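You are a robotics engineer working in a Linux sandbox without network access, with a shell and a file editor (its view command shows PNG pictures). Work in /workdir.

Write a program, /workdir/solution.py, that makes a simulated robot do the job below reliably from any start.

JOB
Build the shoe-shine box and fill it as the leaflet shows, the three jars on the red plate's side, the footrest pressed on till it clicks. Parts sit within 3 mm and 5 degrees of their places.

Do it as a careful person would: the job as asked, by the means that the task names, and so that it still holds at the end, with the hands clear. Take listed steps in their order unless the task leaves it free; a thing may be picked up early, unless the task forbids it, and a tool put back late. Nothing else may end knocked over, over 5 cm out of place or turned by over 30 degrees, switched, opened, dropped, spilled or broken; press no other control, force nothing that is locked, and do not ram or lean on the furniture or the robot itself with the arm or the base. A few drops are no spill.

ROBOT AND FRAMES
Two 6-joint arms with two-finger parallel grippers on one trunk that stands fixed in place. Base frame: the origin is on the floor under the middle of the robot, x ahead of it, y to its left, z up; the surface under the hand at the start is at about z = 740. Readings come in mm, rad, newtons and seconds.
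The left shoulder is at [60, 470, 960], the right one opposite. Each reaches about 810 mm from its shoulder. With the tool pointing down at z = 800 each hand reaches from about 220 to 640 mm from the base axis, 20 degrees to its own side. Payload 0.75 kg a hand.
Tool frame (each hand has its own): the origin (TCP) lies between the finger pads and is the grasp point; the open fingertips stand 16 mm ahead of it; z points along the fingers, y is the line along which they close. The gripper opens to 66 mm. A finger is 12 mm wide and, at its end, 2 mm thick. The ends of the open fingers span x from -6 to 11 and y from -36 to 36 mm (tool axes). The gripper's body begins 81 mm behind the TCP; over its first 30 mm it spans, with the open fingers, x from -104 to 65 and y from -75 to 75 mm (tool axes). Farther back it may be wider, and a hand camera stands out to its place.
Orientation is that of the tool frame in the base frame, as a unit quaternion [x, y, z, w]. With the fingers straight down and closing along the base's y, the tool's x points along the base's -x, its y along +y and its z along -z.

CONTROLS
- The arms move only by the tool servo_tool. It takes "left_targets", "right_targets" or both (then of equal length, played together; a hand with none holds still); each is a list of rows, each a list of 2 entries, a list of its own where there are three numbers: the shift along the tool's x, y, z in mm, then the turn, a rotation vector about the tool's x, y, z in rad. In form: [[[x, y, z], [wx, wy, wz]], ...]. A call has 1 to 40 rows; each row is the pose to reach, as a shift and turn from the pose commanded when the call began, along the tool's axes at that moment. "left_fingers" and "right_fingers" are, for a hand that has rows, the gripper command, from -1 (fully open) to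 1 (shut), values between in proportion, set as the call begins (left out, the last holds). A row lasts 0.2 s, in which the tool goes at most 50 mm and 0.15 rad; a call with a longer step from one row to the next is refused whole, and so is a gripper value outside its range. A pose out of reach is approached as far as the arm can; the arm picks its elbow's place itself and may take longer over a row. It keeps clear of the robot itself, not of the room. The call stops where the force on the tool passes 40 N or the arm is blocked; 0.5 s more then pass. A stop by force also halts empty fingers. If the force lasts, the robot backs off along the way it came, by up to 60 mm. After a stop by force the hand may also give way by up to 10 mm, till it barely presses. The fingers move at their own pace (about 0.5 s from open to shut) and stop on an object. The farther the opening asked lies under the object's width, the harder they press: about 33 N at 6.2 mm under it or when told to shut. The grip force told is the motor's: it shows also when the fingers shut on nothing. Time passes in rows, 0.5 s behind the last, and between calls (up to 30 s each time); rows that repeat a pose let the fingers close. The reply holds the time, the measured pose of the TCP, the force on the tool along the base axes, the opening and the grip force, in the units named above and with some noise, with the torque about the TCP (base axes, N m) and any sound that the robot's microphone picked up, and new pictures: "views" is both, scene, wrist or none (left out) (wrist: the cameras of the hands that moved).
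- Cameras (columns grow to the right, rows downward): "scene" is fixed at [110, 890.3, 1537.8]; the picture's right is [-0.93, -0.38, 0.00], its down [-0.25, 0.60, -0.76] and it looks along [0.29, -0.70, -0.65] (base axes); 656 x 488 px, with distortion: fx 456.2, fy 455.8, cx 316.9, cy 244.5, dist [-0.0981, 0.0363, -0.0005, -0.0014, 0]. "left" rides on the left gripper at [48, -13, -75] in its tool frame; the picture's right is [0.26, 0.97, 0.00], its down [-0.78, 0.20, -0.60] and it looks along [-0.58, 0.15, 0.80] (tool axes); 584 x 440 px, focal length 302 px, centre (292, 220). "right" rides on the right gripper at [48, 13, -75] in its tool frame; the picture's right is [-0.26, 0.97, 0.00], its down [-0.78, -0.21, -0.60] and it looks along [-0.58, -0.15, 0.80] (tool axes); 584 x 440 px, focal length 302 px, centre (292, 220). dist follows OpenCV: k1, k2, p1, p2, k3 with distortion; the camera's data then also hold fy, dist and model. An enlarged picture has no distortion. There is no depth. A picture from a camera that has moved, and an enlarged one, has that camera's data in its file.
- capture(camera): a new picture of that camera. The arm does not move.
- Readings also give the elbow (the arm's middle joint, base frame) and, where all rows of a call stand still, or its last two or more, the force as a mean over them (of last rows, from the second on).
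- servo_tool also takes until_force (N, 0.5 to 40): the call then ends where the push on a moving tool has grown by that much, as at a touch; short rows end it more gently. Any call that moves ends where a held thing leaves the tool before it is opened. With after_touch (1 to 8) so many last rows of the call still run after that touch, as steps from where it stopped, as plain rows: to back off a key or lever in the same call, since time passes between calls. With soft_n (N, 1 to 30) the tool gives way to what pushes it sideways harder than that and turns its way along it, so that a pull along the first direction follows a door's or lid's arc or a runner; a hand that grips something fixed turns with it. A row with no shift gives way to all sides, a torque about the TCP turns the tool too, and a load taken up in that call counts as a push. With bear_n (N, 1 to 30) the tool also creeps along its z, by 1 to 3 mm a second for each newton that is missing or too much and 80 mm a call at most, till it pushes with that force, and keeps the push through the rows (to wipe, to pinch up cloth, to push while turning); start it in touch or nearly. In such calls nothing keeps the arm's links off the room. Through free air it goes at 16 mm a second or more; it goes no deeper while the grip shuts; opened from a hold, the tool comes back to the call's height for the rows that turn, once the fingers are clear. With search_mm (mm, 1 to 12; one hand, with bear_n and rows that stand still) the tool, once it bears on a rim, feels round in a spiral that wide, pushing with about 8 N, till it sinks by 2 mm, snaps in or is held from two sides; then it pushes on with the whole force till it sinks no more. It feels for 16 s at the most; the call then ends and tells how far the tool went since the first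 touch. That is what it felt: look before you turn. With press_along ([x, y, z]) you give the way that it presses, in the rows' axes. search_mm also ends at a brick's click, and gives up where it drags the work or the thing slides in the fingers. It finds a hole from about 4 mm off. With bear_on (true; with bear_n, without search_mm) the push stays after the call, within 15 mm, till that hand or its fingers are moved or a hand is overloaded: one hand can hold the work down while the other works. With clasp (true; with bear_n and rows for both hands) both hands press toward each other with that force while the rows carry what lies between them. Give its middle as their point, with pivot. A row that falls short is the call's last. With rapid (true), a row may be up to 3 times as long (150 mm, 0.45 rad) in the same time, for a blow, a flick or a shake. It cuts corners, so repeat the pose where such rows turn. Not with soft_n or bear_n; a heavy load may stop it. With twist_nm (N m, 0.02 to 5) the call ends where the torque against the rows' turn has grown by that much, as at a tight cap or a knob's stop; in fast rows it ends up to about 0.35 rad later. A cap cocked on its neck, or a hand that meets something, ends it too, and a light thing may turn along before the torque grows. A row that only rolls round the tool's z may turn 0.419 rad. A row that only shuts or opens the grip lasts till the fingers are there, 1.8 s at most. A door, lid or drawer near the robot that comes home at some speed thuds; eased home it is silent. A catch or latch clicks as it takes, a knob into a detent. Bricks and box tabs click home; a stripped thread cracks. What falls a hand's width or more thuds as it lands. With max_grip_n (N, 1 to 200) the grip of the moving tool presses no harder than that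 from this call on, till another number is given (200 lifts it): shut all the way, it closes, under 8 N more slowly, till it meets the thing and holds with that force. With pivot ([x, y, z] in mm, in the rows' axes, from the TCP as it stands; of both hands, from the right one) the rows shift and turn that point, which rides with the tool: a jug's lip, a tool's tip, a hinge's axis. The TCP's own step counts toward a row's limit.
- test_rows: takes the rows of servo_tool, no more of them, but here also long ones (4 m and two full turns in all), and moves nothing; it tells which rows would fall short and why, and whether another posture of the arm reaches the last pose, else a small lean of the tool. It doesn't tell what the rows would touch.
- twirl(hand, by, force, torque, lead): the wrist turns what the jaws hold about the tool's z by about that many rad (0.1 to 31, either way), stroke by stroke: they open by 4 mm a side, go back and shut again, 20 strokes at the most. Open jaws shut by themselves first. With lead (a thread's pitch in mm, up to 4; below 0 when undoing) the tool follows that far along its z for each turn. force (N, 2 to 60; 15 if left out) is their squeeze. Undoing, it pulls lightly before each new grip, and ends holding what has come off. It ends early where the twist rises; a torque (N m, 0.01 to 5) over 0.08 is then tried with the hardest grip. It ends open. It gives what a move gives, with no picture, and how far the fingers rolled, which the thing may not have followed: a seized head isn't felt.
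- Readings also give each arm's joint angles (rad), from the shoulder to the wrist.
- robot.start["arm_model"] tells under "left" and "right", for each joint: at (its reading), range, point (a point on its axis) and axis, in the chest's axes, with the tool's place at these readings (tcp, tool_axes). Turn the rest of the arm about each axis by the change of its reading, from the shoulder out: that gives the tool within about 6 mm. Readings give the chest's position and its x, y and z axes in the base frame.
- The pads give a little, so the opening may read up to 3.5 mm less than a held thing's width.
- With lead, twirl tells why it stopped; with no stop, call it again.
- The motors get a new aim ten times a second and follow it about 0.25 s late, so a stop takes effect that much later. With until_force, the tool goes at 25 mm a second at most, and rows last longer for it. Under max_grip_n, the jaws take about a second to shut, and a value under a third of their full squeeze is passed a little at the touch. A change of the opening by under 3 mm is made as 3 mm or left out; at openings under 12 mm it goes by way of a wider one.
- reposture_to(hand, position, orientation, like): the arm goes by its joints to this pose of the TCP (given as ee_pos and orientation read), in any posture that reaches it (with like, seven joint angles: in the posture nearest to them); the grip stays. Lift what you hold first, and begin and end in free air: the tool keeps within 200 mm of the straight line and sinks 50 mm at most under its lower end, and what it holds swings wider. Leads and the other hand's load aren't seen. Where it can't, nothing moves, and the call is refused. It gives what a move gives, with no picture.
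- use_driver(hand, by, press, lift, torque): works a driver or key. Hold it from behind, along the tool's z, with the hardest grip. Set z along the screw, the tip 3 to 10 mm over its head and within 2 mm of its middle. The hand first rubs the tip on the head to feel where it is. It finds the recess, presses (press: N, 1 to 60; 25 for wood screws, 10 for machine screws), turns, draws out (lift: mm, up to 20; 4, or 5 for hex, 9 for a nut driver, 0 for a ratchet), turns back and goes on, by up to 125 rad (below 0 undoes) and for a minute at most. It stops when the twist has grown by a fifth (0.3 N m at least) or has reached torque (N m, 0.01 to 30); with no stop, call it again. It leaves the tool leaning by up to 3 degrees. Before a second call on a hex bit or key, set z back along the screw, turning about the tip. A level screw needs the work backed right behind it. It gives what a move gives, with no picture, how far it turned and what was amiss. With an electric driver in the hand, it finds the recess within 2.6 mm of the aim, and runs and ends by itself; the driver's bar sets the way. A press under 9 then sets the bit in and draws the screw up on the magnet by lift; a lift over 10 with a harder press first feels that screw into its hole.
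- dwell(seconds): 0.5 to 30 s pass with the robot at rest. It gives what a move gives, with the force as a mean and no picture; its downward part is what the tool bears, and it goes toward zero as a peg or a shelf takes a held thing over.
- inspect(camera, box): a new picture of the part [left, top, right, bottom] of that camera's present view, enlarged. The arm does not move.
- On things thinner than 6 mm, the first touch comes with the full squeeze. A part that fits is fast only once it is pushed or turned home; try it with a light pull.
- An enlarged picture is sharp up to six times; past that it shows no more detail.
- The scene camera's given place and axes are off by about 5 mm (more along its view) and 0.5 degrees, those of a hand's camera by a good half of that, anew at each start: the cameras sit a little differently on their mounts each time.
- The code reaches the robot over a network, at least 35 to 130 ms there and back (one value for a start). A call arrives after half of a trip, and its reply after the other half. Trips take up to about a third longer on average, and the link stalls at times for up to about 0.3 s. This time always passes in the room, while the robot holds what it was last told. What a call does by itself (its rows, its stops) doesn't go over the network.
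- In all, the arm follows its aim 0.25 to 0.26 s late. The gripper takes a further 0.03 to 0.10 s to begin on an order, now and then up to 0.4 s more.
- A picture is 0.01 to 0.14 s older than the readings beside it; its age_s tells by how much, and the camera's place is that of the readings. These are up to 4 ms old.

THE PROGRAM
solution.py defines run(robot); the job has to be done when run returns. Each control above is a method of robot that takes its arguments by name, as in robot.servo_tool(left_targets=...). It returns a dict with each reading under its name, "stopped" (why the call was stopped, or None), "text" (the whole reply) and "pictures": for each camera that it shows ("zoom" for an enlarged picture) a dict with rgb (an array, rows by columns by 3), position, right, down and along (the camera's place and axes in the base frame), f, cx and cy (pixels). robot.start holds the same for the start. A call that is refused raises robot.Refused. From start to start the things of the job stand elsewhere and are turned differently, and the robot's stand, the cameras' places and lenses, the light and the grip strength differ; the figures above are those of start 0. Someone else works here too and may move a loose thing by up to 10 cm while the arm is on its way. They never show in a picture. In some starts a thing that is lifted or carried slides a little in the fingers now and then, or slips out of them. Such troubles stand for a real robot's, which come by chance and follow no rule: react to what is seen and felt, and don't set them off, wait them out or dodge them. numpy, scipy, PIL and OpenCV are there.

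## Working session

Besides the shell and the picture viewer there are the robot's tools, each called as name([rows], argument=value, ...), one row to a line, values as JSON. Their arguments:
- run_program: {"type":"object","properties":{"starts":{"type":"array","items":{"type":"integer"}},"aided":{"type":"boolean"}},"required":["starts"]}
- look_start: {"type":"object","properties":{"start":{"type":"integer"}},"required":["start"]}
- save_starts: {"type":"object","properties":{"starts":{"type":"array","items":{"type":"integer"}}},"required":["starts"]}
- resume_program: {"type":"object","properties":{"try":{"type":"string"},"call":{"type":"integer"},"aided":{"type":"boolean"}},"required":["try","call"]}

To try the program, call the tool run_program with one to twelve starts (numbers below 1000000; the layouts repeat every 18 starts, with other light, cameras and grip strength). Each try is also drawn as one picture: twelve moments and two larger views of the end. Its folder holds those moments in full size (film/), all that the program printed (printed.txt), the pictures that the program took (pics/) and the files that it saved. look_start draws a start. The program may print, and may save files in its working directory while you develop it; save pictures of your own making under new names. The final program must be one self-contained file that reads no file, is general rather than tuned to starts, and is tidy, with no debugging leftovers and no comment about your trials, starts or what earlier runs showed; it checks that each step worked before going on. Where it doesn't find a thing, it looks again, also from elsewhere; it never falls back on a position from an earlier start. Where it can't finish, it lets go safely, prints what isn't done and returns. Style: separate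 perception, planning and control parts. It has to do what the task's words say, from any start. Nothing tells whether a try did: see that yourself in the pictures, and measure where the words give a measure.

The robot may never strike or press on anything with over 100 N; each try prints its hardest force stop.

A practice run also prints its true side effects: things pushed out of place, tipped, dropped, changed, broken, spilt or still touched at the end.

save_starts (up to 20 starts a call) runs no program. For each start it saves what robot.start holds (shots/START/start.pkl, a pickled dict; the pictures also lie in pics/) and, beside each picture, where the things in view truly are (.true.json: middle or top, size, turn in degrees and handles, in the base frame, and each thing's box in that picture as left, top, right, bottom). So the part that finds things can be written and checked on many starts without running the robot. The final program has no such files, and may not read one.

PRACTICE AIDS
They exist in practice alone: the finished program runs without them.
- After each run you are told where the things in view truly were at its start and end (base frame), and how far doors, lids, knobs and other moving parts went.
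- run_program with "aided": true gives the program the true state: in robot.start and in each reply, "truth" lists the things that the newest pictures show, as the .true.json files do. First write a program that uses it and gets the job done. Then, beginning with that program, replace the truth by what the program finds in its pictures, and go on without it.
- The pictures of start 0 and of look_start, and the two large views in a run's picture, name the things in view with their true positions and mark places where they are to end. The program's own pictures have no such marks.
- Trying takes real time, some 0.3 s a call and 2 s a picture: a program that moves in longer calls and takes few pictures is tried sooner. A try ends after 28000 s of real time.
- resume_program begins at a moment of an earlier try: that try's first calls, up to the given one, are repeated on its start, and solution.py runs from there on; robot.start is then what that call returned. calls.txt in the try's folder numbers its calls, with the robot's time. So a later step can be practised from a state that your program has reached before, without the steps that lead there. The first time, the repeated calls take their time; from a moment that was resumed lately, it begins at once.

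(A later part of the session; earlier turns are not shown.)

```bash
cd /workdir && cat src/h_*.py src/i_*.py
```

```text
# ======================================================================================
# Planning: room, routes and viewpoints
# ======================================================================================

FIXTURES = [Body(Kind(name, Shape().block(box).done(), "black")) for name, box in (
    ("table", (150, 1000, -900, 900, 600, TABLE_Z)), ("platform", (-200, 190, -800, 800, 600, 826)),
    ("left shoulder", (-20, 135, 395, 545, 600, 1000)), ("right shoulder", (-20, 135, -545, -395, 600, 1000)))]
BACK_OFF = 45.0


@functools.cache
def skin_of(shape, spacing):
    return shape.skin(spacing)


class Space:
    """Tells how far, up to FAR mm, a hand, an arm or a thing is from some obstacles."""

    FAR = 28.0

    def __init__(self, obstacles, fixtures=FIXTURES):
        self.obstacles = [(inverse(body.world()), body.shape) for body in (*obstacles, *fixtures)]

    def shape(self, poses, shape, spacing):
        points = skin_of(shape, spacing)
        room = np.full(len(poses), self.FAR)
        for back, obstacle in self.obstacles:
            local = back @ poses
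            half = (obstacle.high - obstacle.low) / 2 + self.FAR
            reach = np.abs(local[:, :3, :3]) @ (shape.high - shape.middle)
            middles = local[:, :3, :3] @ shape.middle + local[:, :3, 3]
            near = np.flatnonzero((np.abs(middles - obstacle.middle) < half + reach).all(1))
            for some in np.array_split(near, len(near) // 100 + 1) if len(near) else ():
                cloud = apply(local[some], points)
                inside = (np.abs(cloud - obstacle.middle) < half).all(2)
                if inside.any():
                    distances = np.full(inside.shape, self.FAR)
                    distances[inside] = obstacle.distance(cloud[inside])
                    room[some] = np.minimum(room[some], distances.min(1))
        return room

    def hand(self, poses, gap):
        fingers = [self.shape(poses @ shift(y=sign * gap / 2), shape, 6) for sign, shape in FINGER_SHAPES.items()]
        return np.min(fingers + [self.shape(poses, PALM_SHAPE, 12) - 2], axis=0)

    def arm(self, arm, postures):
        """The room of an arm in these postures, with its fingers and its load as they are."""
        poses = arm.tool.true_pose(postures)
        forearm = joint_frames(arm.side, postures + arm.tool.offsets(postures))[2]
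        room = np.minimum(self.hand(poses, arm.gap), self.shape(forearm, FOREARM_SHAPE, 24) - 6)
        if arm.held is not None:
            room = np.minimum(room, self.shape(poses @ arm.held.T, arm.held.shape, 8))
        return room


class Planner:
    def __init__(self, rig, scene):
        self.rig, self.scene = rig, scene
        self.rng = np.random.default_rng(0)

    def standing(self, but=None):
        """The things that are in neither hand."""
        return [b for b in self.scene.things if b is not but and all(b is not arm.held for arm in self.rig.arms)]

    def space(self, arm):
        """All that an arm can run into now."""
        return Space([b for b in self.scene.things if b is not arm.held] + self.rig.other(arm).bodies)

    def route(self, arm, goal, margin=14.0):
        """Postures that lead from the present one to `goal` with room to spare, or None."""
        space, ends = self.space(arm), np.array([arm.q, goal])
        end_room = space.arm(arm, ends)
        raised = arm.tool.readings_for(shift(z=vec(25, 60, 110, 170))[:, None] @ arm.tool.true_pose(ends)).reshape(-1, 6)
        drawn = arm.tool.readings_for(arm.tool.true_pose(ends) @ shift(z=vec(-30, -80))[:, None]).reshape(-1, 6)
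        share = self.rng.uniform(-0.1, 1.1, (70, 1))
        others = ends[0] + share * (ends[1] - ends[0]) + self.rng.normal(size=(70, 6)) * 0.22 - vec(0, 0.35, 0, 0, 0, 0)
        nodes = np.r_[raised, drawn, others]
        nodes = nodes[joint_room(nodes) > 0]
        nodes = np.r_[ends, nodes[space.arm(arm, nodes) > margin]] if len(nodes) else ends
        lengths = norm((nodes[:, None] - nodes) * vec(450, 450, 350, 180, 220, 120), 2) + 10
        checked = set()
        for _ in range(250):
            before = dijkstra(lengths, indices=1, return_predecessors=True)[1]
            if before[0] < 0:
                break
            path = [0]
            while path[-1] != 1:
                path.append(before[path[-1]])
            for i, j in zip(path, path[1:]):
                if (i, j) not in checked:
                    way = np.linspace(0, lengths[i, j], int(lengths[i, j] / 14) + 3)
                    needed = np.full(len(way), margin)
                    for node, gone in ((i, way), (j, way[::-1])):
                        if node < 2:
                            needed = np.minimum(needed, end_room[node] - 1.5 + 0.1 * gone)
                    if (space.arm(arm, np.linspace(nodes[i], nodes[j], len(way))) < needed).any():
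                        lengths[i, j] = lengths[j, i] = 0
                        break
                    checked.add((i, j))
            else:
                return nodes[path[1:]]
        return None

    def hook(self, arm):
        """The tool's pose in the floor's frame with its fingertips in the hole nearest to its shoulder."""
        floor = self.scene.floor.world()
        holes = apply(floor, [(x, y, -6) for x in (-POST_X, POST_X) for y in (-POST_Y, POST_Y)])
        hole = holes[norm(holes - SHOULDER[arm.side], 1).argmin()]
        poses = pose(tool_turn(QUARTERS[:, None] + yaw_of(floor), vec(0, 10) * RAD).reshape(-1, 3, 3), hole) @ pose(p=-FINGER_TIP)
        ease = np.minimum(joint_room(arm.tool.readings_for(poses)), 0.3) - 2 * (1 + poses[:, 2, 2])
        return inverse(floor) @ poses[ease.argmax()]

    def views(self, arm, target, distances, aside=()):
        """Free postures in which an arm's camera looks at a point, and their views."""
        other = self.rig.other(arm)
        turns = tool_turn(np.arange(24)[:, None] * np.pi / 12, vec(-25, -10, 5, 20, 35, 50) * RAD).reshape(-1, 3, 3)
        rays = unit(vec((0, -0.3, 1), (-0.4, -0.45, 1), (0.4, -0.45, 1), (0, 0.05, 1)))
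        targets = apply(arm.camera.T, (vec(*distances)[:, None, None] * rays).reshape(-1, 3))
        postures = arm.tool.readings_for((pose(turns, target)[:, None] @ pose(p=-targets)).reshape(-1, 4, 4))
        postures = self.rng.permutation(postures[joint_room(postures) > 0.08])[:500]
        space = Space([b for b in self.scene.things if b is not arm.held] + list(aside))
        postures = postures[space.arm(arm, postures) > 20][:150]
        views = []
        for T in arm.tool.true_pose(postures):
            own = [Body(b.kind, T @ b.T) for b in (*arm.fingers.values(), arm.held) if b is not None]
            views.append(View(Frame(T @ arm.camera.T), own + list(aside[:len(other.bodies)])))
        return postures, views

    def overviews(self, arm, place, count=4):
        """Some postures, high up, from which an arm's camera sees the table round a place."""
        ground = np.r_[place[:2], TABLE_Z + 22]
        postures, views = self.views(arm, ground, (280, 340, 400))
        points = ground + np.c_[self.rng.normal(size=(80, 2)) * 65, np.zeros(80)]
        sights = [view.shows(points, self.scene.things) / view.project(ground)[1] for view in views]
        eyes = np.reshape([view.camera.T[:3, 3] for view in views], (-1, 3))
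        usable = arm.tool.true_pose(postures)[:, 2, 3] > TABLE_Z + 180
        chosen, wanted = [], np.ones(len(points))
        while usable.any() and len(chosen) < count:
            best = np.argmax(np.where(usable, np.array(sights) @ wanted, -1))
            chosen.append(postures[best])
            wanted[sights[best] > 0] *= 0.4
            usable &= norm(eyes - eyes[best], 1) > 90
        return chosen


class Lookout:
    """Postures for the free hand, each the one from which its camera would add most to what is
    known of how the held thing lies against its `mates`, one at each of the `points`."""

    def __init__(self, planner, holder, mates, points, last):
        self.belief, self.arm, self.swivel = planner.rig.belief, planner.rig.other(holder), swivel(holder.held)
        self.subjects = list(dict.fromkeys([planner.scene.floor, *mates, holder.held]))
        things, self.middle = planner.scene.things, points.mean(0)
        swept = [Body(b.kind, T @ b.T) for T in (last, last @ shift(z=-BACK_OFF)) for b in holder.bodies[:3]]
        postures, views = planner.views(self.arm, self.middle, (130, 175, 240, 330), holder.bodies + swept)
        near = np.vstack([points + (0, 0, z) for z in (2, 20)])
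        blockers = [b for b in things if b not in self.subjects[1:]]
        sight = [view.shows(near, blockers).mean() / view.project(self.middle)[1] ** 0.3 for view in views]
        self.options = [(postures[k], views[k].camera.T[:3, 3], self._information(views[k], things))
                        for k in np.argsort(sight)[::-1][:50]]
        weights = vec(0.55 if holder.held.kind in BOARDS else 1, 1, 0.45)[:, None]
        axes = (last @ holder.held.T)[:3, :3]
        self.tests = np.vstack([weights * self._motion(pose(axes, point), {holder.held: 1, mate: -1})[:3]
                                for mate, point in zip(mates, points)])

    def _motion(self, T, signs):
        """A sum of the subjects' motions at the pose T, by the errors of the subjects and the camera."""
        blocks = [signs.get(b, 0) * adjoint(inverse(T) @ b.world()) for b in self.subjects]
        return np.hstack(blocks + [signs.get(None, 0) * adjoint(inverse(T) @ pose(p=self.middle))])

    def _information(self, view, things):
        motions = [self._motion(b.world(), {b: 1, None: -1}) for b in self.subjects]
        return sum(J.T @ Edges(view, b, things, b).promise() @ J for J, b in zip(motions, self.subjects))

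    def __iter__(self):
        while self.options:
            J = np.vstack([self.belief.jacobian(b, self.subjects[0]) for b in self.subjects])
            P = np.pad(J @ self.belief.P @ J.T, (0, 6))
            P[-12:-6, -12:-6] += self.swivel
            P[-6:, -6:] = leeway(0.5, 0.5, 0.5, 0.12, 0.12, 0.12)

            def doubt(option):
                after = np.linalg.solve(np.eye(len(P)) + P @ option[2], P)
                return np.trace(self.tests @ after @ self.tests.T) * (1 + 0.03 * norm(option[0] - self.arm.q))

            posture, eye, _ = min(self.options, key=doubt)
            self.options = [option for option in self.options if norm(option[1] - eye) > 60]
            yield posture


# ======================================================================================
# Planning: by which hands and grasps a thing gets to its goal
# ======================================================================================

REGRASP_COST, HANDOVER_COST = 4.0, 12.0
MEETING_PLACES = ((380, 0, 960), (380, 0, 1030))
STAGE_RISE = 45.0
AHEAD, AT_HAND, PICKING = (0.08, 1.5), (0.03, 0.0), (0.0, 1.5)


def stop_costs(arm, places, grasps, rise, space, margins=AHEAD):
    """For each place and grasp, what it costs to take or leave a thing there: going along the
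    fingers with the hand open, and straight up or down by `rise` with it shut. The `margins` are
    the least room that the joints (at the place) and the hand have to keep."""
    reserve, least = margins
    poses = (places[..., None, :, :] @ np.array([g.T for g in grasps]))
    widths, openings = (np.broadcast_to([getattr(g, size) for g in grasps], poses.shape[:-2])
                        for size in ("width", "opening"))
    stations = [(poses, openings), (poses @ shift(z=-BACK_OFF), openings), (shift(z=rise + 10) @ poses, widths),
                (poses @ shift(z=-BACK_OFF / 2), openings), (shift(z=rise / 2) @ poses, widths)]
    ease, room = np.where(poses[..., 2, 2] < -0.25, 1.0, -1.0), np.full(widths.shape, Space.FAR)
    for (T, _), slack in zip(stations, (-reserve, 0.0, 0.0)):
        live = ease > 0
        ease[live] = np.minimum(ease[live], joint_room(arm.tool.readings_for(T[live])) + slack)
    for T, gap in stations:
        live = (ease > 0) & (room > least)
        room[live] = np.minimum(room[live], space.hand(T[live], gap[live]))
    costs = 2 * ramp(ease, 0.27, 0) ** 2 + 2 * ramp(room, 7, 1.5) ** 2 + 2.5 * (1 + poses[..., 2, 2])
    return np.where((ease > 0) & (room > least), costs, np.inf)


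def placing_costs(arm, floor, goal, grasps, space, margins=AHEAD):
    """For each grasp, what it costs to put a thing in at its goal, and how it is turned there.

    A round thing may be set down a little tilted, as it rights itself.
    """
    tilts = vec(0, -7, 7) * RAD if goal.kind.round else vec(0)
    turns = shift(z=23 * np.abs(tilts)) @ pose(rot_z(goal.kind.same))[:, None] @ pose(rot_x(tilts))
    turns = turns.reshape(-1, 4, 4)
    costs = stop_costs(arm, floor @ goal.T @ turns, grasps, goal.rise, space, margins) + 0.3 * turns[:, 2, 3:]
    return costs.min(0) + [g.cost for g in grasps], turns[costs.argmin(0)]


def goal_costs(arms, floor, goals, some):
    """What it would cost to fill some of the goals, each in its turn, with the floor at that pose."""
    built, costs = [Body(FLOOR, floor)], {}
    for goal in goals:
        if goal in some:
            costs[goal] = min(placing_costs(arm, floor, goal, grasps_of(goal.kind), Space(built))[0].min() for arm in arms)
        built.append(Body(goal.kind, floor @ goal.T))
    return costs


def floor_move(arms, scene, goals):
    """How far to draw the floor so that all goals are in reach, and which rails are in its way."""
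    def trouble(costs):
        return sum(np.clip(cost - 2.2, 0, 10) for cost in costs.values())

    floor = scene.floor.world()
    costs = goal_costs(arms, floor, goals, goals)
    hard = [goal for goal in goals if costs[goal] > 2.2]
    options = [(trouble(costs) - 2.5, vec(0, 0), [])]
    for length, bearing in itertools.product((25, 40, 55, 70), vec(0, -30, 30, -60, 60) * RAD):
        offset = -length * vec(np.cos(bearing), np.sin(bearing))
        there = shift(*offset) @ floor
        near = [body for body in scene.things if body is not scene.floor and Space([body], ()).shape(
            there[None], FLOOR.shape, 8)[0] < (27 if body.kind in (RAIL, *BOARDS) else 12)]
        effort = length / 40 + 0.7 * len(near)
        movable = all(body.kind is RAIL and body.world()[0, 3] + offset[0] > 272 for body in near)
        if movable and effort < min(option[0] for option in options):
            options.append((effort + trouble(goal_costs(arms, there, goals, hard)), offset, near))
    for _, offset, near in sorted(options, key=lambda option: option[0]):
        if not offset.any() or max(goal_costs(arms, shift(*offset) @ floor, goals, goals).values()) < np.inf:
            return offset, near


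class Transfer:
    """The ways from anywhere to a thing's goal: direct, set down and taken anew, or handed over."""

    def __init__(self, planner, body, goal):
        self.rig, self.scene, self.body, self.goal = planner.rig, planner.scene, body, goal
        self.others = planner.standing(body)
        self.space, self.grasps = Space(self.others), grasps_of(body.kind)
        self.turns = pose(rot_z(body.kind.same))

    def direct(self):
        return {arm: self._placing(arm, self.grasps)[0] for arm in self.rig.arms}

    def _placing(self, arm, grasps, margins=AHEAD):
        return placing_costs(arm, self.scene.floor.world(), self.goal, grasps, self.space, margins)

    def stages(self):
        """Poses on the table or the box's floor, between the arms, where the thing can be left."""
        kind, floor = self.body.kind, self.scene.floor
        attitudes = [rot_z(yaw) for yaw in np.arange(0, 2 * np.pi / len(kind.same) - 1e-6, np.pi / 6)]
        if tilt_of(self.body.world()) > 0.8 and kind is POST:
            attitudes += [rot_z(yaw) @ rot_y(np.pi / 2) @ rot_z(side) for yaw in np.arange(8) * np.pi / 4 for side in QUARTERS]
        x, y = (grid.ravel() for grid in np.meshgrid(np.arange(290, 520, 12), np.arange(-160, 161, 16)))
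        reach = np.hypot(x - SHOULDER["left"][0], np.abs(y) + SHOULDER["left"][1])
        on_floor, on_table = Space([b for b in self.others if b is not floor], ()), Space(self.others, ())
        stages = []
        for attitude in attitudes:
            poses = shift(x, y) @ resting(kind, attitude, TABLE_Z)
            corners = apply(poses, list(itertools.product(*zip(kind.shape.low, kind.shape.high))))
            over = (np.abs(apply(inverse(floor.world()), corners)[..., :2]) < (140, 68)).all((1, 2))
            beside = ~over & self.scene.on_table(corners).all(1)
            poses[over, 2, 3] += floor.world()[2, 3] - TABLE_Z
            room = np.zeros(len(poses))
            for some, space in ((over, on_floor), (beside, on_table)):
                room[some] = np.minimum(*(space.shape(shift(z=z) @ poses[some], kind.shape, 8) for z in (0, 35)))
            for some in (over & (room > 7), beside & (room > 7)):
                if some.any():
                    stages.append(poses[some][(reach - 4 * room)[some].argmin()])
        return np.reshape(stages, (-1, 4, 4))

    def _stage_stops(self, arm, grasps, margins=AHEAD):
        return stop_costs(arm, self.stages[:, None] @ self.turns, grasps, STAGE_RISE, self.space, margins)

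    def prospects(self):
        """What the rest of the way costs from each stage, and from each arm's each grasp."""
        holding = np.array([g.cost for g in self.grasps])
        stops = {arm: self._stage_stops(arm, self.grasps).min(1) for arm in self.rig.arms}
        onward = dict(self.direct)
        for _ in range(3):
            staged = REGRASP_COST + np.min([(stops[arm] + onward[arm]).min(1) for arm in onward], axis=0)
            for arm in onward:
                by_stage = (stops[arm] + staged[:, None]).min(0, initial=np.inf) + holding
                onward[arm] = np.minimum(self.direct[arm], by_stage)
        return staged, onward

    def handover(self, giver, given):
        """How the other hand can take the thing from a grasp: cost, its grasp, the giver's pose."""
        taker, shape = self.rig.other(giver), self.body.shape
        hand = Space([Body(FINGER[sign], given.T @ shift(y=sign * gap / 2)) for sign in (-1, 1)
                      for gap in (given.width, given.opening)] + [Body(PALM, given.T)], ())
        headings = HANDED[giver.side] * vec(20, 45, 70, 95, 120) * RAD
        attitudes = tool_turn(headings[:, None], vec(10, 30, 50, 70, 90) * RAD)[:, :, None] @ rot_z(np.arange(12) * np.pi / 6)
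        tools = pose(attitudes.reshape(-1, 1, 3, 3), MEETING_PLACES).reshape(-1, 4, 4)
        tools = tools @ pose(p=-apply(inverse(given.T), shape.middle))
        ease = joint_room(giver.tool.readings_for(tools))
        usable = ease > 0.1
        usable[usable] = np.minimum(self.space.hand(tools[usable], given.width),
                                    self.space.shape(tools[usable] @ inverse(given.T), shape, 8)) > 20
        tools, ease, costs = tools[usable], ease[usable], self.prospects[1][taker]
        for k in np.argsort(costs)[:np.isfinite(costs).sum()]:
            for turn in self.turns[::1 + len(self.turns) // 12]:
                grasp = Grasp(turn @ self.grasps[k].T, self.grasps[k].width)
                way = grasp.T @ shift(z=-BACK_OFF * vec(0, 0.5, 1))
                if len(tools) and hand.hand(way, grasp.opening).min() > 10:
                    taking = (tools @ inverse(given.T))[:, None] @ way
                    both = np.minimum(ease, joint_room(taker.tool.readings_for(taking)).min(1))
                    best = both.argmax()
                    if both[best] > 0.1 and self.space.hand(taking[best], grasp.opening).min() > 20:
                        return HANDOVER_COST + costs[k], grasp, tools[best]
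        return np.inf, None, None

    def pickup(self, direct_only):
        """The best way to take the thing from where it rests: cost, arm and grasp."""
        stops = {arm: stop_costs(arm, self.body.world() @ self.turns, self.grasps, 30, self.space, PICKING)
                 for arm in self.rig.arms}

        def options(onward):
            for arm, costs in stops.items():
                total = costs.min(0) + onward[arm]
                for k in np.argsort(total)[:6]:
                    grasp = self.grasps[k]
                    yield total[k], arm, Grasp(self.turns[costs[:, k].argmin()] @ grasp.T, grasp.width)

        def cheapest(some):
            return min(some, key=lambda option: option[0])

        best = cheapest(options(self.direct))
        if direct_only:
            return best
        best = cheapest(options(self.prospects[1]))
        if best[0] == np.inf:
            holding = dict.fromkeys(stops, [g.cost for g in self.grasps])
            best = cheapest([best] + [(cost + self.handover(arm, grasp)[0], arm, grasp)
                                      for cost, arm, grasp in options(holding) if cost < np.inf])
        return best

    def next_move(self, arm):
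        """What to do with the thing in a hand: ("place", its turn at the goal), ("stage", a pose),
        ("hand over", (the other hand's grasp, this hand's pose)) or (None, None)."""
        held = Grasp(inverse(self.body.T), arm.gap)
        cost, turn = (column[0] for column in self._placing(arm, [held], AT_HAND))
        if cost < 2 * REGRASP_COST:
            return "place", turn
        costs = self._stage_stops(arm, [held], AT_HAND)[..., 0] + self.prospects[0][:, None]
        if min(cost, costs.min(initial=np.inf)) == np.inf:
            cost, *meeting = self.handover(arm, held)
            return ("hand over", meeting) if cost < np.inf else (None, None)
        if cost <= costs.min(initial=np.inf):
            return "place", turn
        stage, turn = np.unravel_index(costs.argmin(), costs.shape)
        return "stage", self.stages[stage] @ self.turns[turn]
```

```bash
cd /workdir && cat src/j_*.py src/l_*.py src/m_*.py
```

```text
# ======================================================================================
# Control: the arms
# ======================================================================================

class Setback(Exception):
    """A step did not work; it may work when it is tried again."""


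class Lost(Setback):
    """A thing is not where it was taken to be."""

    def __init__(self, body):
        super().__init__(f"the {body.kind.name} is not where it was")
        self.body = body


class Arm:
    """One arm, steered by its joints so that their sag and friction can be allowed for."""

    STEP, TURN = 45.0, 0.14

    def __init__(self, rig, side):
        self.rig, self.side = rig, side
        self.tool = Linkage(side)
        self.camera = Camera(CAMERA_MOUNT[side], self.tool)
        self.fingers = {sign: Body(FINGER[sign], parent=self.tool) for sign in (-1, 1)}
        self.links = {1: Body(UPPER_LINK), 2: Body(LOWER_LINK)}
        self.bodies = [*self.fingers.values(), Body(PALM, parent=self.tool), *self.links.values()]
        rig.belief.add(self.tool, Linkage.SPREAD)
        rig.belief.add(self.camera, spread(2.3, 2.3, 2.3, 0.18, 0.18, 0.18))
        self.aim, self.command, self.reply, self.heading = None, None, None, np.ones(6)
        self.trim = {1: np.zeros(6), -1: np.zeros(6)}
        self.gap, self.force, self.held, self.hold_gap = FULL_GAP, np.zeros(3), None, 0.0

    @property
    def q(self):
        return self.tool.q

    def note(self, reply):
        side = self.side
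        q = np.delete(reply[side + "_joint angles"], 2)
        T = pose(Rotation.from_quat(reply[side + "_orientation"]).as_matrix(), reply[side + "_ee_pos"])
        weight = 1 / vec(0.12, 0.12, 0.12, 1e-3, 1e-3, 1e-3)
        J = adjoint(inverse(T)) @ joint_motions(side, q) * weight[:, None]
        miss = untwist(inverse(tool_pose(side, q)) @ T) * weight
        self.tool.note(q + np.linalg.solve(J.T @ J + np.eye(6) / 4e-4 ** 2, J.T @ miss), self.rig.belief)
        self.gap, self.force = reply[side + "_finger_gap"], vec(*reply[side + "_ft_force"])
        for sign, finger in self.fingers.items():
            finger.T = shift(y=sign * self.gap / 2)
        frames = joint_frames(side, self.q + self.tool.offsets(self.q))
        for k, link in self.links.items():
            link.T = frames[k]

    def lag(self, q, heading):
        """How far each joint's aim has to lead it while it moves that way."""
        load = weight_torques(q)[1]
        middle = vec(0, -3.8 - 3 * load, -6.5, 0, -0.9, 0)
        half = vec(2.5, 10.8 + 1.3 * load, 6.5, 2.6, 3.4, 2.0)
        return 1e-3 * (middle + heading * half) + ((1 + heading) * self.trim[1] + (1 - heading) * self.trim[-1]) / 2

    def take_over(self):
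        """Sets the robot's aim anew, after it has dropped the last one."""
        self.aim = self.q + self.lag(self.q, 0 * self.heading)
        T = tool_pose(self.side, self.aim)
        self.command = pose(T[:3, :3], T[:3, 3].round(1))
        try:
            self.rig.call("reposture_to", hand=self.side, position=self.command[:3, 3].tolist(),
                          orientation=Rotation.from_matrix(T[:3, :3]).as_quat().tolist(),
                          like=np.insert(self.aim, 2, 0).tolist())
        except self.rig.robot.Refused:
            self.aim = self.q.copy()
            self.command = tool_pose(self.side, self.q)

    def send(self, aims, hold=1, **options):
        """Plays joint aims as rows; tells whether the arm went through all of them."""
        rows, last = [], self.aim
        for aim in aims:
            way = tool_pose(self.side, np.linspace(last, aim, 9))
            steps = np.array([untwist(T) for T in inverse(way[:-1]) @ way[1:]])
            count = int(8 * max(norm(steps[:, :3], 1).max() / self.STEP, norm(steps[:, 3:], 1).max() / self.TURN)) + 1
            rows += list(np.linspace(last, aim, count + 1)[1:])
            last = aim
        rows += [last] * hold
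        for first in range(0, len(rows), 40):
            batch = np.array(rows[first:first + 40])
            steps = np.array([untwist(T) for T in inverse(self.command) @ tool_pose(self.side, batch)])
            steps = np.c_[steps[:, :3].round(1), steps[:, 3:].round(4)]
            options[self.side + "_targets"] = steps.reshape(-1, 2, 3).tolist()
            self.reply = self.rig.call("servo_tool", **options)
            self.aim, self.command = batch[-1], self.command @ twist(steps[-1])
            cut_short = self.reply["stopped"] or any("out of reach" in key for key in self.reply)
            if cut_short:
                self.take_over()
            if self.held is not None and self.gap < 0.4 * self.hold_gap:
                raise Lost(self.held)
            if cut_short:
                return False
        return True

    def follow(self, path, free=True, hold=1, **options):
        """Moves through postures. After a `free` move, one that touched nothing, it learns the lags."""
        if self.aim is None:
            self.take_over()
        start, aims = self.q, []
        turning, aim = start.copy(), self.aim.copy()
        for q in path:
            moves = (q - turning) * self.heading
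            reverses = moves < -3e-4
            self.heading = np.where(reverses, -self.heading, self.heading)
            if reverses.any():
                aims.append(np.where(reverses, turning + 0.7 * self.lag(turning, self.heading)
                                     + 0.3 * self.lag(turning, 0 * self.heading), aim))
            active = np.abs(moves) > 3e-4
            turning = np.where(active, q, turning)
            aim = np.where(active, q + self.lag(q, self.heading), aim)
            aims.append(aim)
        if not self.send(aims, hold, **options):
            return False
        if free:
            miss = (self.aim - self.q - self.lag(self.q, self.heading)).clip(-0.008, 0.008)
            gain = np.where(np.abs(self.q - start) > 1.5e-3, 0.3, 0.0)
            for way, trim in self.trim.items():
                trim += miss * gain * np.where(self.heading == way, 1.0, 0.2)
        return True

    def glide(self, *poses, step=8.0, **options):
        """Moves the tool in straight lines through some poses."""
        path, last = [], self.tool.T
        for T in poses:
            way = untwist(inverse(last) @ T)
            count = int(max(norm(way[:3]), 100 * norm(way[3:])) / step) + 1
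            path += [last @ twist(way * share) for share in np.arange(1, count + 1) / count]
            last = T
        return self.follow(self.tool.readings_for(np.array(path)), **options)

    def strive(self, T):
        """Moves the aim on by most of what the tool lacks of a pose, so that its push builds up."""
        self.send([self.aim + 0.7 * (self.tool.readings_for(T) - self.q)])

    def relax(self):
        """Takes the aim back to where the arm is, so that it presses on nothing."""
        self.send([self.q + self.lag(self.q, 0 * self.heading)])

    def grip(self, gap):
        """Sets the opening; at 0 the fingers shut with their full force."""
        if self.aim is None:
            self.take_over()
        if gap == 0 or abs(gap - self.gap) > 1:
            self.send([self.aim], hold=2, **{self.side + "_fingers": round(1 - 2 * gap / FULL_GAP, 3)})


class Rig:
    """The robot: its two arms and their cameras."""

    def __init__(self, robot):
        self.robot, self.belief = robot, Belief()
        self.arms = [Arm(self, side) for side in SIDES]
        self.note(robot.start)

    def note(self, reply):
        if "left_ee_pos" in reply:
            for arm in self.arms:
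                arm.note(reply)

    def call(self, control, **arguments):
        reply = getattr(self.robot, control)(**arguments)
        self.note(reply)
        return reply

    def other(self, arm):
        return self.arms[arm is self.arms[0]]

    def picture(self, arm, box=None):
        """A picture from a hand's camera, or an enlarged one of the part `box` of its view."""
        if box is None:
            data = self.call("capture", camera=arm.side)["pictures"][arm.side]
        else:
            data = self.call("inspect", camera=arm.side, box=box)["pictures"]["zoom"]
        return Picture(data, arm.camera, [*arm.fingers.values(), *self.other(arm).bodies])


# ======================================================================================
# Control: fitting a part
# ======================================================================================

class Fitting:
    """Lowers a held part into its mates by light pecks, each from a hover that is well aimed.

    A board goes in one end ahead, and is kept away from the back of the groove that it is to enter.
    """

    HOVER, SEATED = 2.5, 1.6

    def __init__(self, mover, box, arm, goal):
        self.mover, self.box, self.arm, self.goal, self.body = mover, box, arm, goal, arm.held
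        self.board = goal.kind in BOARDS
        self.dip, self.inside = (4.2, 2.2) if self.board else (0.0, 4.5)
        self.spare = self.board * (2.0 if goal.mate is POST else 1.3)
        self.lead = int(inverse(self.body.T)[0, 3] < 0)
        self.lean, self.aside, self.watch = np.zeros((2, 3)), np.zeros((2, 3)), None

    def depths(self):
        """How far each end of the part is down in its mate."""
        return self.goal.rise - self.box.misfit(self.goal, self.body)[:, 2]

    def tool_at(self, depth):
        """The tool's pose that holds the part's middle so far down in its mates."""
        ends = self.lean * ramp(depth, 30, 10) + self.aside
        part = upright(*ends.mean(0)[:2], self.goal.rise - depth, (ends[1, 1] - ends[0, 1]) / (2 * self.goal.span))
        dip = (2 * self.lead - 1) * self.dip * ramp(depth, 20, 9)
        return self.box.place(self.goal) @ part @ pose(rot_y(dip / self.goal.span)) @ inverse(self.body.T)

    def off(self, depth):
        """How far the part's ends are from where they are to be at that depth."""
        back = inverse(self.box.place(self.goal))
        return apply(back @ self.body.world(), self.goal.ends) - apply(back @ self.tool_at(depth) @ self.body.T, self.goal.ends)

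    def approach(self):
        """Brings the part just over its place, and measures how it and its mates stand."""
        mates = [mate.body for mate in self.box.mates(self.goal)]
        for mate in mates:
            self.mover.belief.loosen(mate, wobble(mate, 0.4))
        self.mover.go(self.arm, self.tool_at(-self.dip - 22))
        self.mover.check_hold(self.arm)
        self.watch = Watch(self.mover, self.arm, mates or [self.box.scene.floor] * 2,
                           apply(self.box.place(self.goal), self.goal.mouths), self.tool_at(self.goal.rise))
        self.watch.look_anew()
        for height in (11, 6):
            self.arm.glide(self.tool_at(-self.dip - height), step=3)
        if not (self.watch.look() and self.watch.look_anew()):
            raise Setback(f"the {self.body.kind.name} cannot be made out in the hand")

    def hover(self, depth, ends, free):
        """Holds the part at a depth, with some of its ends well aimed."""
        for k in range(7):
            self.arm.glide(self.tool_at(depth), step=3, free=free)
            x, y, z = np.abs(self.off(depth)[ends]).max(0)
            if max(x - self.spare / 3, y, z / 4) < (0.35 + 0.05 * k) * (2.5 if self.goal.kind is RAIL else 1):
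                break
        say('   hover', k, self.off(depth).ravel().round(1), 'aside', self.aside[:, :2].ravel().round(1), 'lean', self.lean[:, :2].ravel().round(1))

    def press(self, depth):
        """Lowers the part to a depth, or pushes lightly if it doesn't get there."""
        for beyond in (0.0, 1.5, 3.0):
            self.arm.glide(self.tool_at(depth + beyond), step=3, free=False)
            if self.off(depth)[:, 2].mean() < 1.0:
                break

    def peck(self, caught, stuck):
        """One try to get further down; the more often the part has caught, the more it dodges."""
        depths = self.depths()
        out = depths < self.inside
        dodge = np.clip(0.3 * (caught - 1), 0, 1.5) * vec(np.cos(2.4 * caught) * (not self.board), np.sin(2.4 * caught), 0)
        self.aside = np.outer(out if out.any() else (stuck, stuck), dodge)
        if out.all():
            self.lean = self.box.lean(self.goal)
            self.aside[:, 0] -= (2 * self.lead - 1) * self.spare
            self.hover(-self.HOVER - self.dip, [self.lead] if self.board else [0, 1], True)
            self.press(self.inside + 2 - self.dip)
        elif out.any():
            self.lead = int(out[0])
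            self.aside[:, 0] += (2 * self.lead - 1) * self.spare * 0.7
            self.hover(self.dip - self.HOVER, out, False)
            self.press(self.inside + 2 + self.dip)
        else:
            if stuck:
                self.hover(depths.mean() - self.HOVER, [0, 1], False)
            self.press(min(depths.mean() + (4 if stuck else 12), self.goal.rise + 1.5))

    def lower(self):
        """Works the part down to its seat."""
        caught = 0
        for _ in range(30):
            before = self.depths()
            self.peck(caught, caught > 0)
            say('   at', self.box.misfit(self.goal, self.body).ravel().round(1))
            seen = self.watch.look()
            depths = self.depths()
            say(self.goal.kind.name, self.box.misfit(self.goal, self.body).ravel().round(1), self.arm.force, 'hand', (untwist(self.body.T)/spread(1,1,1,1,1,1)).round(1))
            if not seen or caught > 10 or np.abs((self.box.misfit(self.goal, self.body) - self.lean)[:, 1]).max() > 6:
                break
            if depths.min() > self.goal.rise - self.SEATED:
                return
            entered = (depths >= self.inside).sum() > (before >= self.inside).sum()
            deeper = before.min() >= self.inside and depths.min() > before.min() + 2
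            caught = 0 if entered or deeper else caught + 1
            if caught % 3 == 2:
                self.watch.look_anew()
        raise Setback(f"the {self.body.kind.name} does not go in")


# ======================================================================================
# The job
# ======================================================================================

class Builder(Mover):
    def __init__(self, robot):
        super().__init__(robot)
        self.box, self.transfer = Box(self.scene), None

    def choose(self, goals):
        """The cheapest start on one of some goals: its transfer, arm and grasp."""
        kinds = dict.fromkeys(goal.kind for goal in goals)
        for kind in kinds:
            transfers = [Transfer(self.planner, body, goal) for goal in goals if goal.kind is kind
                         for body in self.box.loose(kind)]
            options = [(*transfer.pickup(True), transfer) for transfer in transfers]
            for goal in goals:
                if min((option[0] for option in options), default=0) > REGRASP_COST:
                    options += [(*transfer.pickup(False), transfer) for transfer in transfers if transfer.goal is goal]
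                if any(option[0] < np.inf for option in options):
                    return min(options, key=lambda option: option[0])[1:]
        raise Setback(f"there is no way to take the {goals[0].kind.name}")

    def place(self, arm, goal, turn):
        body, back = arm.held, pose(rot_z(-yaw_of(turn)))
        self.belief.turn(body, back)
        if goal.kind.round:
            watch = self.set_down(arm, goal.T @ turn @ back, goal.rise)
        else:
            fitting = Fitting(self, self.box, arm, goal)
            fitting.approach()
            fitting.lower()
            watch = fitting.watch
        self.let_go(arm, self.scene.floor)
        seen = watch.look()
        distance, angle = self.box.error(goal, body)
        say('left', seen, '%.1f mm %.1f deg' % (distance, angle))
        if not seen or distance > 4 or angle > 6:
            self.belief.attach(body, None)
            raise Setback(f"the {body.kind.name} does not sit right") if seen else Lost(body)
        self.box.fill(goal, body)

    def advance(self, goals):
        """Makes one move toward filling one of some goals."""
        arm = next((arm for arm in self.arms if arm.held is not None), None)
        if arm is None:
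            arm, grasp, self.transfer = self.choose(goals)
            say('pick', self.transfer.body.kind.name, arm.side, untwist(grasp.T))
            return self.pick(arm, self.transfer.body, grasp)
        body, goal = arm.held, self.transfer.goal
        move, detail = Transfer(self.planner, body, goal).next_move(arm)
        say(move)
        if move == "place":
            self.place(arm, goal, detail)
        elif move == "stage":
            self.set_down(arm, inverse(self.scene.floor.world()) @ detail, STAGE_RISE)
            self.let_go(arm, None)
        elif move == "hand over":
            self.hand_over(arm, *detail)
        else:
            raise Setback(f"there is no way on with the {body.kind.name}")

    def make_room(self):
        """Draws the floor nearer if some of the box would be out of reach."""
        offset, in_the_way = floor_move(self.arms, self.scene, self.box.goals)
        say('floor move', offset, len(in_the_way))
        if offset.any():
            for body in in_the_way:
                self.move_aside(body, offset)
            self.drag_floor(offset)

    def recover(self, setback):
        if isinstance(setback, Lost):
            body = setback.body
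            place = body.world()[:3, 3]
            for arm in self.arms:
                if arm.held is body:
                    arm.held = None
            self.scene.forget(body)
            pictures = self.search(place)
            say('searched', self.scene.missing(NEEDED), [(b.kind.name, untwist(b.world())) for b in self.scene.things[-1:]])
            dump((self, pictures), 'search%d.pkl' % REC.n)
        for arm in self.arms:
            if arm.held is not None:
                arm.glide(shift(z=60) @ arm.tool.T, free=False)

    def persist(self, action, done, tries):
        """Repeats an action, and gets over its setbacks, until something is done."""
        for _ in range(tries):
            try:
                action()
            except Setback as setback:
                say('SETBACK', setback)
                self.recover(setback)
            if done():
                return
        raise Setback("too many tries")
```

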